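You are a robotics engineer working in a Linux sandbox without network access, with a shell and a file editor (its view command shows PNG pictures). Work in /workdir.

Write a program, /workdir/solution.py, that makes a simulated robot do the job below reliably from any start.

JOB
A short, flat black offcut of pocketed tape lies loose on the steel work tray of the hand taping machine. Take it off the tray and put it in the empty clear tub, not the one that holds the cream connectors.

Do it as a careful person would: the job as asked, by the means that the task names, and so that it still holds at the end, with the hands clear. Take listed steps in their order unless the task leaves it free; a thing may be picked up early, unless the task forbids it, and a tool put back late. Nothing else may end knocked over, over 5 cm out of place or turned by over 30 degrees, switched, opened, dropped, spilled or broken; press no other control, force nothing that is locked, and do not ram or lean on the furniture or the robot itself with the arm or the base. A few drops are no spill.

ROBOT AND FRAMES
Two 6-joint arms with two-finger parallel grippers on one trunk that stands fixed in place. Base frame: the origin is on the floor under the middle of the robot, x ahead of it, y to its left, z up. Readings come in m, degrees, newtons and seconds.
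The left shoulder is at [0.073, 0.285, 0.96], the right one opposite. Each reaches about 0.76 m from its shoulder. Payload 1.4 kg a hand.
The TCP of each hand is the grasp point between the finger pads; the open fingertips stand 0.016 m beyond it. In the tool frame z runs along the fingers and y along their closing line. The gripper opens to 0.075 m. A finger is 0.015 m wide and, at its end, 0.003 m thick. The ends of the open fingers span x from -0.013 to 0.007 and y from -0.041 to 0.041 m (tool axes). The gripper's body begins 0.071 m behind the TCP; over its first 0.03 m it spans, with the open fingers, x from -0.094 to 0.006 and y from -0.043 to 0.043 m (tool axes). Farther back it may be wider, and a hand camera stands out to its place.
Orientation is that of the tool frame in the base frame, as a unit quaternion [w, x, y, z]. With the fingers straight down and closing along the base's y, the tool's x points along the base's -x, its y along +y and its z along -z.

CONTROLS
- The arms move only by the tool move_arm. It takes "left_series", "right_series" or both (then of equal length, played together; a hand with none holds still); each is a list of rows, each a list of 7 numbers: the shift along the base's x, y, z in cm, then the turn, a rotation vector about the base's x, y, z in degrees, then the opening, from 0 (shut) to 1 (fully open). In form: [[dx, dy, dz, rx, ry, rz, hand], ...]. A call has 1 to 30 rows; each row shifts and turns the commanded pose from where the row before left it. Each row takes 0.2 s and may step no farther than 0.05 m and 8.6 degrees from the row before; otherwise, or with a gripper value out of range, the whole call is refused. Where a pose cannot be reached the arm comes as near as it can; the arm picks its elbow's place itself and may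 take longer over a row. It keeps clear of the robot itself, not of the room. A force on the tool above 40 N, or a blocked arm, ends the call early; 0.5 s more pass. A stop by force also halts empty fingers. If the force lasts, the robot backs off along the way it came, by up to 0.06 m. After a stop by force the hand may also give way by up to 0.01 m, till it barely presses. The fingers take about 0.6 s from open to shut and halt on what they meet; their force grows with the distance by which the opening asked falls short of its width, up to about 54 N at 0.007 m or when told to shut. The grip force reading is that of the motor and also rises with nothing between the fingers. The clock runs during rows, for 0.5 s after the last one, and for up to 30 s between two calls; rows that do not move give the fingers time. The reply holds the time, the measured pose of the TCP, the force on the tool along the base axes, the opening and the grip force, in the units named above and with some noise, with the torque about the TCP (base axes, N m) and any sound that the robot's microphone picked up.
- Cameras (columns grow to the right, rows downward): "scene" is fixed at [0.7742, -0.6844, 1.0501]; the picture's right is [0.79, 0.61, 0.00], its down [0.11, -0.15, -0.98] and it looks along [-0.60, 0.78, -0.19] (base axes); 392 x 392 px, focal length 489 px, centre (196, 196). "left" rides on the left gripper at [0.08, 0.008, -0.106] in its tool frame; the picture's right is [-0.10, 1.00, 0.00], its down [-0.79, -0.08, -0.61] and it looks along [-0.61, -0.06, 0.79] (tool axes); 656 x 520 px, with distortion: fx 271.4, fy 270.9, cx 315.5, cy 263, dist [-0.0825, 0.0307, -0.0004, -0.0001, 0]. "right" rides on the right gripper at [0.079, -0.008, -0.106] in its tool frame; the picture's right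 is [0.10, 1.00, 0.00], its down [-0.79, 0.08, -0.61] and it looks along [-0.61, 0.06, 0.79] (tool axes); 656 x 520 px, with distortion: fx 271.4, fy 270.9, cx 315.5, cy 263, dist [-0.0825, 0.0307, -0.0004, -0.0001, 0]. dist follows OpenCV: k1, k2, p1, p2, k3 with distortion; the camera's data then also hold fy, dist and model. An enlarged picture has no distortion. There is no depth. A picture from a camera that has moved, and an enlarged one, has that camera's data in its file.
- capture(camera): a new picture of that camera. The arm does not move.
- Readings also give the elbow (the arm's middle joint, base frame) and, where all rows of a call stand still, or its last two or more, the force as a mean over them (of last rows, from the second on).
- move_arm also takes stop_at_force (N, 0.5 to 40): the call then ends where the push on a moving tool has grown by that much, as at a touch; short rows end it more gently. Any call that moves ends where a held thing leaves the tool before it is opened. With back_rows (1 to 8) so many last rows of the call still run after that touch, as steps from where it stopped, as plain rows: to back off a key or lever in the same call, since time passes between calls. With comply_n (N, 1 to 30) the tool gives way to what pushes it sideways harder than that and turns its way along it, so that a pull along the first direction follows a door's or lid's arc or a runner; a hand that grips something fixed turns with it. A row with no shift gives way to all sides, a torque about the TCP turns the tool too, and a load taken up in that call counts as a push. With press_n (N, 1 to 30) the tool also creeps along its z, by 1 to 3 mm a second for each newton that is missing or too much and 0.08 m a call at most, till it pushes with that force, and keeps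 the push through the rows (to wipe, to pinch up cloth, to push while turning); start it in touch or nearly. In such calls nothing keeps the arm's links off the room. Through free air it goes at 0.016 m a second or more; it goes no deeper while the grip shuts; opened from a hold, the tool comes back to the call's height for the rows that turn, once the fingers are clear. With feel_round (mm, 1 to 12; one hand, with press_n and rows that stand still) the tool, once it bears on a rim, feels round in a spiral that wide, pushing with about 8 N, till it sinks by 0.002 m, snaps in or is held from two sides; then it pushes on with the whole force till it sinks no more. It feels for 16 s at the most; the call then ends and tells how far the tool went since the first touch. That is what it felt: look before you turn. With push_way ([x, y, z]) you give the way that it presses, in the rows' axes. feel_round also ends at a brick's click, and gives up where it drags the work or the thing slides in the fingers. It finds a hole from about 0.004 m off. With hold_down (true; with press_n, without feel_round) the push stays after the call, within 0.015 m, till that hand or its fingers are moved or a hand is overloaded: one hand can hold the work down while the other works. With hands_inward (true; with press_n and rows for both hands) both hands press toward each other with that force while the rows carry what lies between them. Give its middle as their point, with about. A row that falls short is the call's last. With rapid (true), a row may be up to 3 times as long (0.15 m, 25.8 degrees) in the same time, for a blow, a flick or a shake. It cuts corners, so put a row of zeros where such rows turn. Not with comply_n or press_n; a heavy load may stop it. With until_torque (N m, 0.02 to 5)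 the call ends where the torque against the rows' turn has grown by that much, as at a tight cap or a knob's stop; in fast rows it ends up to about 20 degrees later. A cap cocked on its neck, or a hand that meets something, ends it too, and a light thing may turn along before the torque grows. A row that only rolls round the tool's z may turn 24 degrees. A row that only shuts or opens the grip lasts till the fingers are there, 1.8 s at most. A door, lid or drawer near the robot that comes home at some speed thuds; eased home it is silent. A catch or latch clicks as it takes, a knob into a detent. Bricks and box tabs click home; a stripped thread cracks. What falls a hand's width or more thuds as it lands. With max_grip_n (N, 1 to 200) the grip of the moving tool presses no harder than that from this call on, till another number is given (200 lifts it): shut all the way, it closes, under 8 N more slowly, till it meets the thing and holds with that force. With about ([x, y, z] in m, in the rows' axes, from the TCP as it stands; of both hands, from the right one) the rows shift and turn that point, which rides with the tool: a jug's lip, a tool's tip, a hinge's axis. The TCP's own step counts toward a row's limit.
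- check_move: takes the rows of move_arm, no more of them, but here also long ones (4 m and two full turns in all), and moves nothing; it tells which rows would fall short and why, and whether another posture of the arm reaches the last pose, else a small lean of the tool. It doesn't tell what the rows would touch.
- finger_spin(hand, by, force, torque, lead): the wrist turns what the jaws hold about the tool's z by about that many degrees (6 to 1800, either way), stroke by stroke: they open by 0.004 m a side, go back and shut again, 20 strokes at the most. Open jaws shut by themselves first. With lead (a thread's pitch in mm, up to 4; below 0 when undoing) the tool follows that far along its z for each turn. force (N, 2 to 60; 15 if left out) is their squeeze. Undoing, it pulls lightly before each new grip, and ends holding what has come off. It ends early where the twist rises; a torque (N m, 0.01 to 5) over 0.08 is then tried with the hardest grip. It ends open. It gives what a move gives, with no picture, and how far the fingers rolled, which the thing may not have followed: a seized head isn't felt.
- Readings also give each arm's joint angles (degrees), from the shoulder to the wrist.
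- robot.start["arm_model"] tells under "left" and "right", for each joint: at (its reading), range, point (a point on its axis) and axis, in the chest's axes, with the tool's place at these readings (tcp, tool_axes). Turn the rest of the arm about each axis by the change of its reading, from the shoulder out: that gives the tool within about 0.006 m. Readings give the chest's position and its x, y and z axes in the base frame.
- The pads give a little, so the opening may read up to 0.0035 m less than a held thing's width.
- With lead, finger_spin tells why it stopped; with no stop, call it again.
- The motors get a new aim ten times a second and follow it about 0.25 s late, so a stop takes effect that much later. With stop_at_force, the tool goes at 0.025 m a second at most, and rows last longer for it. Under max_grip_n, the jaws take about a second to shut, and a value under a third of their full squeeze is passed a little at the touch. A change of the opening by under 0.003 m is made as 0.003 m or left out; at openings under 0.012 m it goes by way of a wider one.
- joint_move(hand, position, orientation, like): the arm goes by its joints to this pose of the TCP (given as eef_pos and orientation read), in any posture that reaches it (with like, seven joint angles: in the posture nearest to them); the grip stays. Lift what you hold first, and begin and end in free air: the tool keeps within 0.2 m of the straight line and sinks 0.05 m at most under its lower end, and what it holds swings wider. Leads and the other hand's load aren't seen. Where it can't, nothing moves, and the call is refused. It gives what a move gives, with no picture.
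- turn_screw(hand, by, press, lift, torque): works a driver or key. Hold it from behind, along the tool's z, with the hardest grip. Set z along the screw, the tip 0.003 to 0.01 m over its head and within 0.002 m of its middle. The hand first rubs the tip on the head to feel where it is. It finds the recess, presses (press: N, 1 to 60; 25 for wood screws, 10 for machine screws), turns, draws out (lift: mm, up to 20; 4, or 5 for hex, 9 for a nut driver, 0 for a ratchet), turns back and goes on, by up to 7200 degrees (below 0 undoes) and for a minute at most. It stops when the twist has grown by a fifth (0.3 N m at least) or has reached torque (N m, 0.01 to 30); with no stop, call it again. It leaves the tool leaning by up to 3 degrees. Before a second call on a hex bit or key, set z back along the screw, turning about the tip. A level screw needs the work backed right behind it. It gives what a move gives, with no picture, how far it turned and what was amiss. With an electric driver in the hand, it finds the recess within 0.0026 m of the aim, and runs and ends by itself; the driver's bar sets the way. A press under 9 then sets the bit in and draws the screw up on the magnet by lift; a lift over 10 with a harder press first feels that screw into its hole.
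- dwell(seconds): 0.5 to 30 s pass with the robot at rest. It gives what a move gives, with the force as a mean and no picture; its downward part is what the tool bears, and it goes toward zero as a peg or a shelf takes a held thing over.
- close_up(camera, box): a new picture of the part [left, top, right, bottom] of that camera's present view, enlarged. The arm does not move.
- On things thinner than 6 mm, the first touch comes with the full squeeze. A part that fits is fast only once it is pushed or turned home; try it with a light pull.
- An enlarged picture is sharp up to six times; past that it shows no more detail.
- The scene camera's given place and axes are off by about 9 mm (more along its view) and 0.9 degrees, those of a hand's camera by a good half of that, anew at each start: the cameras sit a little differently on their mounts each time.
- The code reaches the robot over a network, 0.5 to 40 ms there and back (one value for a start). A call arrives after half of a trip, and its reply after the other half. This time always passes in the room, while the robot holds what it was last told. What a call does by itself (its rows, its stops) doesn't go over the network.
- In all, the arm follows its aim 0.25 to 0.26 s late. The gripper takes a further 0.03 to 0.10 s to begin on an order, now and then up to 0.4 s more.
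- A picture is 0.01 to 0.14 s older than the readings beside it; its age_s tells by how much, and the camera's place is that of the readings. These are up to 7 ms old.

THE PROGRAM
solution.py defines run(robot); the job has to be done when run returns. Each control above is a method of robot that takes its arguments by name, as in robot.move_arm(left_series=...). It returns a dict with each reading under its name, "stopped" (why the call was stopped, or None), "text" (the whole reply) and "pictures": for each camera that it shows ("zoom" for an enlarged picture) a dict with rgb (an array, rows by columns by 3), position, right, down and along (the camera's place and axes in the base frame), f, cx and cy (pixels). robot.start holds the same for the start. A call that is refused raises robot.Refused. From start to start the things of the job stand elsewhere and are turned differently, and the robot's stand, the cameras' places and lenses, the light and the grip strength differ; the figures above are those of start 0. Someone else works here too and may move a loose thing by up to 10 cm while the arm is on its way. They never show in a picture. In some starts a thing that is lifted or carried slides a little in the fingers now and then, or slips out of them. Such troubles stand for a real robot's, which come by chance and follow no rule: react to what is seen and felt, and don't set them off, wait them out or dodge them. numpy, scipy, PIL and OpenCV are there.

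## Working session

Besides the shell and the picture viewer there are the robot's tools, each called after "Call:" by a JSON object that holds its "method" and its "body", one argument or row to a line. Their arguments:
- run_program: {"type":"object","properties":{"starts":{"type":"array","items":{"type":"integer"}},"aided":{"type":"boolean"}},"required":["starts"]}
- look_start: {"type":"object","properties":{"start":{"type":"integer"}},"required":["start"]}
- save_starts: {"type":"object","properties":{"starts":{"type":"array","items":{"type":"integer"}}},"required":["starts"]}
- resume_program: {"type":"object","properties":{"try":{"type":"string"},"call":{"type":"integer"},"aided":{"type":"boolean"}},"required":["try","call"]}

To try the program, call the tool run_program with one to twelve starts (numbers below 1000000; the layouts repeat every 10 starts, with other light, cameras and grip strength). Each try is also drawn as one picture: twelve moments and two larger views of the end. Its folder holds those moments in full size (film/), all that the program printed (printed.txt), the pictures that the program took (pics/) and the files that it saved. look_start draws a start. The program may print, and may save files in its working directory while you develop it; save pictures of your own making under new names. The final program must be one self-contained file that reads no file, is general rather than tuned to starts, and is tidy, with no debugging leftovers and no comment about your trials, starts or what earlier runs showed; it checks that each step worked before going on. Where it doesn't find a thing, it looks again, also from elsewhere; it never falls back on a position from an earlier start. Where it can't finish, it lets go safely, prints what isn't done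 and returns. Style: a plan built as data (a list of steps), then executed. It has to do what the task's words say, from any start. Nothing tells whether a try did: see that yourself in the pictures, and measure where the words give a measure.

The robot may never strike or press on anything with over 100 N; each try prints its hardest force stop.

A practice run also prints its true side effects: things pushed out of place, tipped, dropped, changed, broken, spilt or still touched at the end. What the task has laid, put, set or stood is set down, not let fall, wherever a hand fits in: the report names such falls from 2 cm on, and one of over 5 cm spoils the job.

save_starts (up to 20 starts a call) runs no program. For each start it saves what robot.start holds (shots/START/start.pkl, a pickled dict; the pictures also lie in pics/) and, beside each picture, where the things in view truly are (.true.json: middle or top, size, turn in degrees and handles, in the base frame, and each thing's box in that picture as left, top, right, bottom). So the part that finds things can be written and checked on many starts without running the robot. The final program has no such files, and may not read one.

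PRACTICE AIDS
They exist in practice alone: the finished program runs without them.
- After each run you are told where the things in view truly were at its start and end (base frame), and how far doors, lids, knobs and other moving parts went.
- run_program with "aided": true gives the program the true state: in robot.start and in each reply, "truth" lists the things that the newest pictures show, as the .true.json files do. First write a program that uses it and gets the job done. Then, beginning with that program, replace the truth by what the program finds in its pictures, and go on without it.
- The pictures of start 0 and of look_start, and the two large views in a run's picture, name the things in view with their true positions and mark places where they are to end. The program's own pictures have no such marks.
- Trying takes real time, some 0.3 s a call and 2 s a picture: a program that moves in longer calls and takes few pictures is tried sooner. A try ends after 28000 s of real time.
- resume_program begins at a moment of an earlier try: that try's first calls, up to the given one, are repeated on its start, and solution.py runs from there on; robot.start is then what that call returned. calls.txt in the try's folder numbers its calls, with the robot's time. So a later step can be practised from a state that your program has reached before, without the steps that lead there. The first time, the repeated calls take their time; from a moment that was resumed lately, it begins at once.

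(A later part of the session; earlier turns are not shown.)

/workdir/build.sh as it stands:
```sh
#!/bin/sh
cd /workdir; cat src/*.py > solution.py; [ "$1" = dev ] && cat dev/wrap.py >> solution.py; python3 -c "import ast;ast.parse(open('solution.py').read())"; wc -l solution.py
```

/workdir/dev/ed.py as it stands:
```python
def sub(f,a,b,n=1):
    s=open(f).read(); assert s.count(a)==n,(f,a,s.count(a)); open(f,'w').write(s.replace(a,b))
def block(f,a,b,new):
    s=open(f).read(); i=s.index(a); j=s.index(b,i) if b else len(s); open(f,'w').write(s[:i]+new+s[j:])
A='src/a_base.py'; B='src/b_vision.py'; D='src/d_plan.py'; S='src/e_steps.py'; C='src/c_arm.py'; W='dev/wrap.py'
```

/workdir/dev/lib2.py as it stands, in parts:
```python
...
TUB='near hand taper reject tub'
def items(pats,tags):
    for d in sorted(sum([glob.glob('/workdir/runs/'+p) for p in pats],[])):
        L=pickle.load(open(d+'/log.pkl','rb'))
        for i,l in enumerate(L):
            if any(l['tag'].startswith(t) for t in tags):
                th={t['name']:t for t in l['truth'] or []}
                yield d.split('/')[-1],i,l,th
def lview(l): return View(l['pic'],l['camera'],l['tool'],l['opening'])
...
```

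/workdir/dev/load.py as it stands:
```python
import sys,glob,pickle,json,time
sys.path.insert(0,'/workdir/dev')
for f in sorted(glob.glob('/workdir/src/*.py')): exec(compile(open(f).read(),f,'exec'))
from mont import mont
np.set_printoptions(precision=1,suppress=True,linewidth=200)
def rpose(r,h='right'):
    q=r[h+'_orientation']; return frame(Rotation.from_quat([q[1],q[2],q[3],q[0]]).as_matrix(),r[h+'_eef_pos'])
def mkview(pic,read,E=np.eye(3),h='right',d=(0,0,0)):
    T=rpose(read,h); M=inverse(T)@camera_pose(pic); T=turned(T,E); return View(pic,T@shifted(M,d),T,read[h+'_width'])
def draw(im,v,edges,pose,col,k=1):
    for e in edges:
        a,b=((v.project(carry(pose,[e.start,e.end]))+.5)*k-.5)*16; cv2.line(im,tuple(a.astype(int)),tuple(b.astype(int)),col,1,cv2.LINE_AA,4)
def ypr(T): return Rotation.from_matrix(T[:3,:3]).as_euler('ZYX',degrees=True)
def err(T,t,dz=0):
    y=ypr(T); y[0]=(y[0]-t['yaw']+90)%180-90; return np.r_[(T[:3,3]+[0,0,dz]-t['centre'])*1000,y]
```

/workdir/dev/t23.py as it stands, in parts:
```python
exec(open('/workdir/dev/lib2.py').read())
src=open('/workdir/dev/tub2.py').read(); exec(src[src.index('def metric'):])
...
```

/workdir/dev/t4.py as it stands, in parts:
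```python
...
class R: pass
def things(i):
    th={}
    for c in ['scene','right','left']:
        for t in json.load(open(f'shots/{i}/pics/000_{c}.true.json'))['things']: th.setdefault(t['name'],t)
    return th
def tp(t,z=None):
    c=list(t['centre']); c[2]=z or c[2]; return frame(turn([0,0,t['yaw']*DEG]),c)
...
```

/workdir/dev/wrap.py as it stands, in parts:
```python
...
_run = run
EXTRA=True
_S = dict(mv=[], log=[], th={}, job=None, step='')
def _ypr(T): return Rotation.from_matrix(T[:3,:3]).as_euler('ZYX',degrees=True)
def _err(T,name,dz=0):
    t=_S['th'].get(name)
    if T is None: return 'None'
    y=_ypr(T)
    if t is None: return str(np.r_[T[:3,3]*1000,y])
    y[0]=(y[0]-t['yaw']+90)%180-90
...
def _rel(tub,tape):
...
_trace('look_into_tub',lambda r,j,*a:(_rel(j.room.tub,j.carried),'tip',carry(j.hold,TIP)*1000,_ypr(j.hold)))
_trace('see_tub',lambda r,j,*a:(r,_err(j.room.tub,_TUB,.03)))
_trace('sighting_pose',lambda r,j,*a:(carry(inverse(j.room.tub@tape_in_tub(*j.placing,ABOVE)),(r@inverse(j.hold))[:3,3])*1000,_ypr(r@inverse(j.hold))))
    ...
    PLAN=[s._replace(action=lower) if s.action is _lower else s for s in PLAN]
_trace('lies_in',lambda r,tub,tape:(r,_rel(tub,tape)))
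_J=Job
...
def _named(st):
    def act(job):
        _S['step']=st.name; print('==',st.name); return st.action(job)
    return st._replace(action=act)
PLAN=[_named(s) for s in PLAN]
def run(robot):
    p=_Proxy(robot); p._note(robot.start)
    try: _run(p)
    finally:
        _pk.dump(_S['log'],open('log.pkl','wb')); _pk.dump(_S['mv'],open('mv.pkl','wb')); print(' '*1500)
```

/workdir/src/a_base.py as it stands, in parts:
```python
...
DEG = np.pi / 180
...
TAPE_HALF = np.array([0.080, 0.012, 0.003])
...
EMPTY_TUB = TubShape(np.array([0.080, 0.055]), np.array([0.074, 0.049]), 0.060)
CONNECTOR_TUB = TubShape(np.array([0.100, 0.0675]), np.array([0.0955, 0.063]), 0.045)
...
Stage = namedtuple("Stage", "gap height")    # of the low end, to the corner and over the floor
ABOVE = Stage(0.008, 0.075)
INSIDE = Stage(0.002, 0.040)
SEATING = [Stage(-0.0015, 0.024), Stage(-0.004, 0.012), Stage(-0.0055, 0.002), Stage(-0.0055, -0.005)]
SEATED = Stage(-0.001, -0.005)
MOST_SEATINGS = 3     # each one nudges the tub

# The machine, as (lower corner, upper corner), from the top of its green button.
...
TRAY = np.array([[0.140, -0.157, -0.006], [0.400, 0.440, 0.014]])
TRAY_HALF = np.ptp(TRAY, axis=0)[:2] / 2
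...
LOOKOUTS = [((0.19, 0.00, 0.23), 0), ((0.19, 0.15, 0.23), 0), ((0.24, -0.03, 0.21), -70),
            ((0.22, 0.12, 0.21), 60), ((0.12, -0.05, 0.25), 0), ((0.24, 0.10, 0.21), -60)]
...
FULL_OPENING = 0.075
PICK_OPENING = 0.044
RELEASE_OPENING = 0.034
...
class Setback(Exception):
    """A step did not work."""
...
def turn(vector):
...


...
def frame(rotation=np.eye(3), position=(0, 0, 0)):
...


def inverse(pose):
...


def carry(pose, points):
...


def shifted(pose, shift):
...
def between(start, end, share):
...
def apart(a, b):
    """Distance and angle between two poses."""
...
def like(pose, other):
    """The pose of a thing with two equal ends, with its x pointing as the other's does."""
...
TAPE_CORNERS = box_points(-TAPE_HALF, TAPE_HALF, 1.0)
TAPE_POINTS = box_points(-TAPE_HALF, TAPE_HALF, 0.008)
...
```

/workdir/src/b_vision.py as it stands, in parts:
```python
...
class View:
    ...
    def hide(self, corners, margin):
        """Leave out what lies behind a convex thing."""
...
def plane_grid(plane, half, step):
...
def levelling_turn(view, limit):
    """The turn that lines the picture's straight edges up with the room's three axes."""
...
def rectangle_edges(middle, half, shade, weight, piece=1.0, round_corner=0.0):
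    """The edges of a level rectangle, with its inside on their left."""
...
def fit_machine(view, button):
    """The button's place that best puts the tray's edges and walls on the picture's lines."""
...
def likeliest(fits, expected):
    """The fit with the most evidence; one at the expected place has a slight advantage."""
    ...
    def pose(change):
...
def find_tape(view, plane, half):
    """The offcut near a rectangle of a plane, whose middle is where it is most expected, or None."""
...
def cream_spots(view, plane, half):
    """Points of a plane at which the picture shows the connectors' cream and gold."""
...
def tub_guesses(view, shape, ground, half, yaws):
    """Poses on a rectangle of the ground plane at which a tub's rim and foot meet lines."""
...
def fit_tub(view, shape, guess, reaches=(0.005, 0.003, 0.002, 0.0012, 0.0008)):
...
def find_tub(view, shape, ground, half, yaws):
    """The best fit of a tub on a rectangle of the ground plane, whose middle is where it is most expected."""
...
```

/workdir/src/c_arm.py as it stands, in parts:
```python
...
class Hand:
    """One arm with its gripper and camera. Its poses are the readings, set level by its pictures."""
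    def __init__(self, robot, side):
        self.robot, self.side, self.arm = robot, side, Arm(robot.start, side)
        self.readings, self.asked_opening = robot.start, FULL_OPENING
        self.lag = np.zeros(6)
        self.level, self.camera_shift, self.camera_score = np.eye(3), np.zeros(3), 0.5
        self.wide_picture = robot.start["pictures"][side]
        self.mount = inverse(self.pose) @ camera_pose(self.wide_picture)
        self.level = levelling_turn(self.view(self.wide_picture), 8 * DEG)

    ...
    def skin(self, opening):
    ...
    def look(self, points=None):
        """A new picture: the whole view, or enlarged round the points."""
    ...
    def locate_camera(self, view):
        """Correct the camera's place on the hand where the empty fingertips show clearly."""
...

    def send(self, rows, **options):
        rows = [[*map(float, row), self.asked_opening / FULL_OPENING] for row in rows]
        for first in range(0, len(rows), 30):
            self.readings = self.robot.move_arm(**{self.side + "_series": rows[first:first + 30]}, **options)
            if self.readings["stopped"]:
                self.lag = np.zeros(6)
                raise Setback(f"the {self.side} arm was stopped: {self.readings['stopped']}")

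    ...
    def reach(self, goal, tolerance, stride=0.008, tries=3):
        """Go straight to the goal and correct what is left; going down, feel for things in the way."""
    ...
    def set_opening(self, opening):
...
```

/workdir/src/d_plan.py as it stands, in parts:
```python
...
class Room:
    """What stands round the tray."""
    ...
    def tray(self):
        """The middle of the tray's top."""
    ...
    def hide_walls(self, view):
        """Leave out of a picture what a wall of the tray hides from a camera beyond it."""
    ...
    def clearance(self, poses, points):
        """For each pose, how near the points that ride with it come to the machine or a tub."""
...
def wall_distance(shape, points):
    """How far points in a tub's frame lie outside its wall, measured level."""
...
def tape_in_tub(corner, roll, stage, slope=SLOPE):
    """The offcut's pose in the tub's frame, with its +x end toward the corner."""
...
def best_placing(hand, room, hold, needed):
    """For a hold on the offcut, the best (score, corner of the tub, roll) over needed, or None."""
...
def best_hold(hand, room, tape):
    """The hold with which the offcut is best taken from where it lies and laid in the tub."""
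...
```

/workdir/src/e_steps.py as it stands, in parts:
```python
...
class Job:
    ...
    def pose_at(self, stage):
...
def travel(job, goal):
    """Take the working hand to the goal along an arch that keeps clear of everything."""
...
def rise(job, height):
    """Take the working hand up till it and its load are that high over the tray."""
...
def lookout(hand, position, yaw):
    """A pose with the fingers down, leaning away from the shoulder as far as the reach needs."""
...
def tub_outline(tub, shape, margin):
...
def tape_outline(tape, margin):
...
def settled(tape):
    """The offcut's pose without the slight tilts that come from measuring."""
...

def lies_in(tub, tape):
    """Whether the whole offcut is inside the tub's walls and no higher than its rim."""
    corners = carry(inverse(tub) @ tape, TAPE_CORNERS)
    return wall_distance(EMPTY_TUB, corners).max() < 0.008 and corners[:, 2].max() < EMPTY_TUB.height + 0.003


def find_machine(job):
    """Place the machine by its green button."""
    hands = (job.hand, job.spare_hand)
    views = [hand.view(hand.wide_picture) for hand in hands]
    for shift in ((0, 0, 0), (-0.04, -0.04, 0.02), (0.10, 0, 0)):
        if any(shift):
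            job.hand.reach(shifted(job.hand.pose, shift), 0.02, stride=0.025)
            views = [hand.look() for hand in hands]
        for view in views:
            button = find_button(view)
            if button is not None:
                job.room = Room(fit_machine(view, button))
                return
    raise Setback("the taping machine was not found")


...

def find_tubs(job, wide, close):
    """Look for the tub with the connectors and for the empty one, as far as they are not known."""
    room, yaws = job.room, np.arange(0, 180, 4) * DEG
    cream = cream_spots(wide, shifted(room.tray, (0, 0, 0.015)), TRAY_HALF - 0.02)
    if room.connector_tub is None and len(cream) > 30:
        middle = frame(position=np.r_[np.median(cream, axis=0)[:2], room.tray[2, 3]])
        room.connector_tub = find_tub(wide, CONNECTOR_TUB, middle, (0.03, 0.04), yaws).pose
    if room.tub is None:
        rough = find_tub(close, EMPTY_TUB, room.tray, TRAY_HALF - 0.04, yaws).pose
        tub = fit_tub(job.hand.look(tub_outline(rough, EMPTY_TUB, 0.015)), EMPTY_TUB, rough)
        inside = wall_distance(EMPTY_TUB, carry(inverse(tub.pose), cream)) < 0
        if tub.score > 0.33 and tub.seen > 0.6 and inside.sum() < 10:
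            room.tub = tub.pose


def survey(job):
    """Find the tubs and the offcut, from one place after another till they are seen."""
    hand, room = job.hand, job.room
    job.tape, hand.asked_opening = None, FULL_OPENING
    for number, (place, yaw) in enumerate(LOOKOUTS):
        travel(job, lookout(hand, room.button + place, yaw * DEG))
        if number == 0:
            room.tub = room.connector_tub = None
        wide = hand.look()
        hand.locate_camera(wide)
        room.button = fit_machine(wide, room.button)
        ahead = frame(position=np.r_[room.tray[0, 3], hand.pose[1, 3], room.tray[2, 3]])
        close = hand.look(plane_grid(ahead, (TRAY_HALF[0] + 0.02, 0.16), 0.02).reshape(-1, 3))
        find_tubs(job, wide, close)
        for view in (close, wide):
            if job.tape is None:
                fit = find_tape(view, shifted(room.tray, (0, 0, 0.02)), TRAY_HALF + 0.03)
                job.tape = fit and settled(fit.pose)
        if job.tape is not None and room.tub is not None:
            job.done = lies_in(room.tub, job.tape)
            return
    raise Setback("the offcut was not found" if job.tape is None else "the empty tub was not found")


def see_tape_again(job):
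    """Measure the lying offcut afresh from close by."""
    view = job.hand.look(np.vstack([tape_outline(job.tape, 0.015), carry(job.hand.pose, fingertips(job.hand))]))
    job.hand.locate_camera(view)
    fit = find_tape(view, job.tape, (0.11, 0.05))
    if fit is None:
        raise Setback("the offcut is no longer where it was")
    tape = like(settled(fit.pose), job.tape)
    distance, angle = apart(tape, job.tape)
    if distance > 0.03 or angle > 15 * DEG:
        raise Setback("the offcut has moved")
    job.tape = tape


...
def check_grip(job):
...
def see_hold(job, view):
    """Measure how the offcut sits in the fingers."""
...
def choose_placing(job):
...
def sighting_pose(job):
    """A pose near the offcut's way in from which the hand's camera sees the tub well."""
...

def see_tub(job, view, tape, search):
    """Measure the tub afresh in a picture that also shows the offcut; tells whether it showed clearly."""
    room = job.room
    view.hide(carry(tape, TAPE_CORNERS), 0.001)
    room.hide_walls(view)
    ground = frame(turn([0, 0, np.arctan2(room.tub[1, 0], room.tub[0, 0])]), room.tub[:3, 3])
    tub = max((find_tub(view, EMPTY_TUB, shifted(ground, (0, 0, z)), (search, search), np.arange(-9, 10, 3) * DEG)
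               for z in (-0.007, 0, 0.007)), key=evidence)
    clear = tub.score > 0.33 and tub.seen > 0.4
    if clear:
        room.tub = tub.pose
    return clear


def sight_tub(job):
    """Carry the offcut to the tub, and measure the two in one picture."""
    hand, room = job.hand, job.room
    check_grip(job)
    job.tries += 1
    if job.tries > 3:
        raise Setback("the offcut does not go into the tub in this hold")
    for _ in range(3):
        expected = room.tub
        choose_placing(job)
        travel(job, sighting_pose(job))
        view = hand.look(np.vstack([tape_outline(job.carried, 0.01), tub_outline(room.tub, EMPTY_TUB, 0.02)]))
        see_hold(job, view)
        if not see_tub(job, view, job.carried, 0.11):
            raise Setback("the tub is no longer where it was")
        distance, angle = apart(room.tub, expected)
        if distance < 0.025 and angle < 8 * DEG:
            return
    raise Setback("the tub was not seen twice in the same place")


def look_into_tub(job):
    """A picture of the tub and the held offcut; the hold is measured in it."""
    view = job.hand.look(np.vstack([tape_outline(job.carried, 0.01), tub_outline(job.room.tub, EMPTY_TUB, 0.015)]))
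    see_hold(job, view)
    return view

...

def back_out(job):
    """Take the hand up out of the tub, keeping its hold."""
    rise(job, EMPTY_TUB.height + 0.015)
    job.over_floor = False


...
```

```bash
cd /workdir && cat > dev/t24.py <<'E'
exec(open('/workdir/dev/lib2.py').read())
prev=None; R=[]
for d,i,l,th in items(['009*','01*'],['survey']):
    first=prev is not None and prev['box'] is None and l['box'] is not None; prev=l
    if l['box'] is None or TUB not in th: continue
    v=lview(l); room=Room(l['button']); t=th[TUB]
    G=tub_guesses(v,EMPTY_TUB,room.tray,TRAY_HALF-.04,np.arange(0,180,4)*DEG)[:10]
    F=[fit_tub(v,EMPTY_TUB,g) for g in G]; ok=[np.abs(err(f.pose,t,.03)[:4]).max()<16 for f in F]
    b=likeliest(F,room.tray); ev=lambda f:f.score*f.seen**.4
    tr=max([f for f,o in zip(F,ok) if o],key=ev,default=None); fa=max([f for f,o in zip(F,ok) if not o],key=ev,default=None)
    s=lambda f:'%.2f/%.2f'%(f.score,f.seen) if f else '-'
    good=tr is not None and b is tr
    R.append((first,good,tr and tr.score,fa and fa.score))
    if not good or tr.score<.45 or ev(tr)<ev(fa)+.12: print(d[:3],d[-2:],i,'close' if first else 'zoom','OK ' if good else 'BAD','true',s(tr),'rank',ok.index(True) if tr else None,'false',s(fa),err(b.pose,t,.03)[:4])
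for k in (True,False):
    r=[x for x in R if x[0]==k]; print(k,len(r),sum(x[1] for x in r),'true',np.percentile([x[2] for x in r if x[2]],[0,10,50])*100,'false',np.percentile([x[3] for x in r if x[3]],[50,90,100])*100)
E
python3 dev/t24.py
```

```text
009 20 1 close BAD true - rank None false 0.63/0.89 [-3.9 24.5 -4.9 -1. ]
009 20 2 zoom BAD true - rank None false 0.64/0.89 [-4.3 24.8 -4.7 -0.5]
009 21 1 close OK  true 0.47/0.90 rank 0 false 0.43/1.00 [ 4.1  2.6 -0.6 -0.2]
009 21 11 close OK  true 0.52/0.89 rank 0 false 0.39/1.00 [ 4.9  0.9 -0.7 -0.6]
009 25 1 close OK  true 0.55/0.77 rank 0 false 0.41/1.00 [-2.3 10.2 -0.3 -0.5]
009 25 2 zoom BAD true - rank None false 0.41/1.00 [-143.2   -5.3   -3.9   11.4]
009 25 4 close OK  true 0.55/0.77 rank 0 false 0.42/1.00 [-2.2 11.  -0.8  0.1]
009 28 1 close OK  true 0.52/0.90 rank 0 false 0.42/1.00 [ 5.6 -1.5 -3.   1.2]
010 31 1 close OK  true 0.52/0.91 rank 0 false 0.44/1.00 [ 4.2  3.1 -0.2 -0.7]
010 31 7 close OK  true 0.53/0.90 rank 0 false 0.43/1.00 [ 5.6  1.  -0.4 -1.2]
010 33 1 close OK  true 0.41/0.88 rank 0 false 0.34/1.00 [ 2.2  0.1  1.8 -0.3]
010 33 25 zoom BAD true - rank None false 0.45/0.98 [-76.1 223.7  19.5  11.5]
010 33 27 close OK  true 0.49/0.61 rank 5 false 0.40/1.00 [ 6.8  1.2  3.1 -1.9]
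010 33 28 zoom BAD true - rank None false 0.45/1.00 [-50.6 236.8  -4.5  11.3]
010 33 33 close BAD true - rank None false 0.42/1.00 [-70.5 230.3  19.4  11.4]
010 33 34 zoom BAD true - rank None false 0.52/0.89 [-70.1 231.   19.5  11.6]
010 35 1 close OK  true 0.44/0.77 rank 0 false 0.40/1.00 [-2.7 13.7 -0.5  0.2]
010 35 2 zoom BAD true - rank None false 0.40/1.00 [-142.3   -3.5   -5.9   11.5]
010 35 4 close OK  true 0.46/0.78 rank 0 false 0.39/1.00 [-2.  14.3 -0.8  0.3]
010 35 20 close OK  true 0.52/0.77 rank 0 false 0.52/0.77 [-1.9 15.8  0.6  1.8]
011 41 1 close OK  true 0.51/0.89 rank 0 false 0.41/1.00 [ 3.8  4.3 -0.1 -0.4]
True 51 49 true [41.2 50.3 55.2] false [39.9 44.  63.5]
False 51 45 true [50.2 56.6 60.7] false [26.3 40.9 64.2]
```

```bash
cd /workdir && python3 - <<'E'
exec(open('dev/ed.py').read())
sub(C,"        self.level = levelling_turn(self.view(self.wide_picture), 8 * DEG)","        self.level = self.first_level = levelling_turn(self.view(self.wide_picture), 8 * DEG)")
sub(C,'''    def send(self, rows''','''    def level_by(self, standing):
        """Correct the hand's tilt by the measured pose of a thing that stands upright; give that pose anew."""
        in_tool = inverse(self.pose) @ standing
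        self.level = turn(np.cross(standing[:3, 2], (0, 0, 1))) @ self.level
        return self.pose @ in_tool

    def send(self, rows''')
block(S,"def lies_in","def find_machine",'''def upright(tub):
    """A tub's pose without the tilt that comes from measuring; the middle of its rim stays."""
    up = np.array([0, 0, EMPTY_TUB.height])
    return frame(turn([0, 0, np.arctan2(tub[1, 0], tub[0, 0])]), carry(tub, up) - up)


def end_heights(tub, tape):
    """How high the middles of the offcut's two ends lie over the tub's foot, the lower one first."""
    return np.sort(carry(inverse(tub) @ tape, np.outer((-1, 1), TAPE_HALF * (1, 0, 0)))[:, 2])


def lies_in(job, tape):
    """Whether the offcut is inside the tub; after the last seating one end may rest on the rim."""
    allowance = 0.015 * (job.seatings >= MOST_SEATINGS)
    outside = wall_distance(EMPTY_TUB, carry(inverse(job.room.tub) @ tape, TAPE_CORNERS)).max()
    low, high = end_heights(job.room.tub, tape)
    return outside < 0.008 + allowance and low < 0.03 and high < EMPTY_TUB.height + allowance


''')
block(S,"def find_tubs","def see_tape_again",'''def find_tubs(job, wide, close):
    """Look for the tub with the connectors and for the empty one, as far as they are not known."""
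    room, yaws = job.room, np.arange(0, 180, 4) * DEG
    cream = cream_spots(wide, shifted(room.tray, (0, 0, 0.015)), TRAY_HALF - 0.02)
    if room.connector_tub is None and len(cream) > 30:
        middle = frame(position=np.r_[np.median(cream, axis=0)[:2], room.tray[2, 3]])
        room.connector_tub = upright(find_tub(wide, CONNECTOR_TUB, middle, (0.03, 0.04), yaws).pose)

    def masked(view):
        if job.tape is not None:
            view.hide(tape_outline(job.tape, 0), 0.002)
        if room.connector_tub is not None:
            view.hide(tub_outline(room.connector_tub, CONNECTOR_TUB, 0), 0.001)
        return view

    if room.tub is None:
        rough = upright(find_tub(masked(close), EMPTY_TUB, room.tray, TRAY_HALF - 0.04, yaws).pose)
        tub = fit_tub(masked(job.hand.look(tub_outline(rough, EMPTY_TUB, 0.015))), EMPTY_TUB, rough)
        on_tray = abs(tub.pose[2, 3] - room.tray[2, 3]) < 0.015
        empty = np.sum(wall_distance(EMPTY_TUB, carry(inverse(tub.pose), cream)) < 0) < 10
        if tub.score > 0.42 and tub.seen > 0.5 and on_tray and empty:
            room.tub = upright(tub.pose)


def survey(job):
    """Find the offcut and the tubs, from one place after another till they are seen."""
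    hand, room = job.hand, job.room
    job.tape, hand.asked_opening, hand.level = None, FULL_OPENING, hand.first_level
    for number, (place, yaw) in enumerate(LOOKOUTS):
        travel(job, lookout(hand, room.button + place, yaw * DEG))
        if number == 0:
            room.tub = room.connector_tub = None
        wide = hand.look()
        hand.locate_camera(wide)
        room.button = fit_machine(wide, room.button)
        ahead = frame(position=np.r_[room.tray[0, 3], hand.pose[1, 3], room.tray[2, 3]])
        close = hand.look(plane_grid(ahead, (TRAY_HALF[0] + 0.02, 0.16), 0.02).reshape(-1, 3))
        for view in (close, wide):
            if job.tape is None:
                fit = find_tape(view, shifted(room.tray, (0, 0, 0.02)), TRAY_HALF + 0.03)
                job.tape = fit and settled(fit.pose)
        find_tubs(job, wide, close)
        if job.tape is not None and room.tub is not None:
            job.done = lies_in(job, job.tape)
            return
    raise Setback("the offcut was not found" if job.tape is None else "the empty tub was not found")


''')
block(S,"def see_tub","def back_out",'''def see_tub(job, view, tape, search):
    """Measure the tub afresh, up to search from its known place, in a picture that also shows the offcut."""
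    view.hide(tape_outline(tape, 0), 0.001)
    job.room.hide_walls(view)
    fit = find_tub(view, EMPTY_TUB, job.room.tub, (search, search), np.arange(-9, 10, 3) * DEG)
    if fit.score < 0.4 or fit.seen < 0.3:
        raise Setback("the tub is no longer where it was")
    return fit.pose


def look_into_tub(job):
    """A picture of the tub and the held offcut; the hold is measured in it."""
    view = job.hand.look(np.vstack([tape_outline(job.carried, 0.01), tub_outline(job.room.tub, EMPTY_TUB, 0.02)]))
    see_hold(job, view)
    return view


def sight_tub(job):
    """Carry the offcut to the tub, and measure the two in one picture."""
    room = job.room
    check_grip(job)
    job.tries += 1
    if job.tries > 4:
        raise Setback("the offcut does not go into the tub in this hold")
    for _ in range(3):
        expected = room.tub
        choose_placing(job)
        travel(job, sighting_pose(job))
        view = look_into_tub(job)
        room.tub = job.hand.level_by(see_tub(job, view, job.carried, 0.11))
        distance, angle = apart(room.tub, expected)
        if distance < 0.025 and angle < 8 * DEG:
            return
    raise Setback("the tub was not seen twice in the same place")


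def lower(job):
    """Take the low end down inside the tub, and measure the tub once more from there."""
    hand, room = job.hand, job.room
    travel(job, job.pose_at(ABOVE))
    if np.linalg.norm((hand.pose - job.pose_at(ABOVE))[:2, 3]) > 0.005:
        hand.reach(job.pose_at(ABOVE), 0.005, tries=2)
    hand.reach(job.pose_at(INSIDE), 0.008, stride=0.006, tries=2)
    view = look_into_tub(job)
    room.tub = between(room.tub, upright(see_tub(job, view, job.carried, 0.004)), 0.5)
    if end_heights(room.tub, job.carried)[0] > EMPTY_TUB.height + 0.003:
        raise Setback("the offcut's low end did not go into the tub")
    job.over_floor = True


def seat(job):
    """Slide the low end down into the corner till the other end is under the rim."""
    job.seatings += 1
    for stage in SEATING:
        job.hand.reach(job.pose_at(stage), 0.003, stride=0.005, tries=1)
    look_into_tub(job)
    low, high = end_heights(job.room.tub, job.carried)
    if low > 0.025 or (high > EMPTY_TUB.height - 0.001 and job.seatings < MOST_SEATINGS):
        raise Setback("the offcut did not go under the rim")


def release(job):
    """Open just enough to free the offcut, and draw the fingers out of the tub."""
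    job.tape = job.room.tub @ tape_in_tub(job.placing[0], 0, RESTING)
    job.hand.set_opening(RELEASE_OPENING)
    job.held = job.over_floor = False
    rise(job, EMPTY_TUB.height + 0.04)


def check(job):
    """See that the offcut lies in the tub, and take the hand well away."""
    hand, room = job.hand, job.room
    view = hand.look(tub_outline(room.tub, EMPTY_TUB, 0.02))
    tape = find_tape(view, job.tape, (0.11, 0.05))
    if tape is None:
        raise Setback("the offcut is not seen in the tub")
    room.tub = upright(see_tub(job, view, tape.pose, 0.015))
    if not lies_in(job, tape.pose):
        raise Setback("the offcut is not seen wholly in the tub")
    place, yaw = LOOKOUTS[0]
    travel(job, lookout(hand, room.button + place, yaw * DEG))
    job.done = True


''')
sub(A,"SEATED = Stage(-0.001, -0.005)\n","SEATED = Stage(-0.001, -0.005)\nRESTING = Stage(-0.004, -0.002)\n")
sub(W,"(r,_err(j.room.tub,_TUB,.03)))","_err(r,_TUB,.03))")
sub(W,"lambda r,tub,tape:(r,_rel(tub,tape))","lambda r,j,tape:(r,_rel(j.room.tub,tape))")
sub(W,"EXTRA=True","EXTRA=False")
sub(W,"; print(' '*1500)","; print('SETBACKS',_S['sb'],' '*1500)")
sub(W,"_S['step']=st.name; print('==',st.name); return st.action(job)","""_S['step']=st.name; print('==',st.name)
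        try: return st.action(job)
        except Exception as e: _S['sb'].append(str(e)[:50]); raise""")
sub(W,"_S = dict(","_S = dict(sb=[], ")
E
./build.sh dev
cat > dev/t25.py <<'E'
exec(open('/workdir/dev/t4.py').read().split("if __name")[0])
rng=np.random.default_rng(int(sys.argv[1]))
def free(room,tape):
    P=carry(tape,TAPE_POINTS); lo,hi=room.button[:2]+TRAY[:,:2]
    tubs=[(room.tub,EMPTY_TUB),(room.connector_tub,CONNECTOR_TUB)]
    O=tub_outline(room.tub,EMPTY_TUB,0); ring=carry(room.tub,np.array([e.start for e in rectangle_edges((0,0,.06),EMPTY_TUB.rim,0,1,.01)]))
    return all(wall_distance(s,carry(inverse(t),P)+(0,0,1)).min()>.004 for t,s in tubs) and (P[:,:2]>lo+.003).all() and (P[:,:2]<hi-.003).all() and (O[:,:2]>lo+.003).all() and (O[:,:2]<hi-.003).all() and wall_distance(CONNECTOR_TUB,carry(inverse(room.connector_tub),ring)).min()>.004
for i in range(10):
    r=R(); r.start=pickle.load(open(f'shots/{i}/start.pkl','rb')); th=things(i); h=Hand(r,'right'); out=[]
    for n in range(8):
        while True:
            room=Room(np.array(th['near hand taper feed button']['handles'][0])); room.tub=tp(th['near hand taper reject tub'],.736); room.connector_tub=tp(th['connector feed tub'],.736); tape=tp(th['tape sample'])
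            a=rng.uniform(0,6.3); s=np.array([np.cos(a),np.sin(a),0])*rng.uniform(.04,.1)
            if n%2: room.tub=shifted(room.tub,s)
            else: tape=shifted(tape,s)
            if free(room,tape): break
        try:
            H=best_hold(h,room,tape); g=tape@H; hold=inverse(like(tape,g))@g; sc=best_placing(h,room,hold,-1)[0]
            c=room.clearance([g],h.skin(PICK_OPENING))[0]*1000
            if sc<.3 or c<6: out.append('%s%s place %.2f clear %.0f'%('tub' if n%2 else 'tape',s[:2].round(3)*1000,sc,c))
        except Setback: out.append('FAIL %s%s'%('tub' if n%2 else 'tape',s[:2].round(3)*1000))
    print(i,out)
E
(python3 dev/t25.py 1 > a.txt & python3 dev/t25.py 2 > b.txt; wait; cat a.txt b.txt)
```

```text
1306 solution.py
Still running in the background as job /tmp/bash_jobs.1000/86d79da4bc27 (pid 3658).
```

```bash
ls /tmp/bash_jobs.1000/86d79da4bc27; cat /tmp/bash_jobs.1000/86d79da4bc27/rc 2>/dev/null; kill -- -$(cat /tmp/bash_jobs.1000/86d79da4bc27/pid) 2>/dev/null; ps aux | grep python | head; cd /workdir; ls; wc -l src/*.py; cat a.txt b.txt 2>/dev/null | tail -30
```

```text
pid
stderr
stdout
waiter
agent     3668 98.7  0.0      0     0 ?        Z    09:00  10:01 [python3.13] <defunct>
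agent     3669 99.0  0.0      0     0 ?        Z    09:00  10:03 [python3.13] <defunct>
agent     3804  0.0  0.0   4320  2700 ?        S    09:10   0:00 grep python
a.txt
b.txt
build.sh
dev
m_left.png
m_right.png
m_scene.png
pics
runs
shots
solution.py
src
src_v1
src_v2
start0
t.png
t2.png
tab.py
  179 src/a_base.py
  371 src/b_vision.py
  168 src/c_arm.py
  100 src/d_plan.py
  409 src/e_steps.py
 1227 total
```

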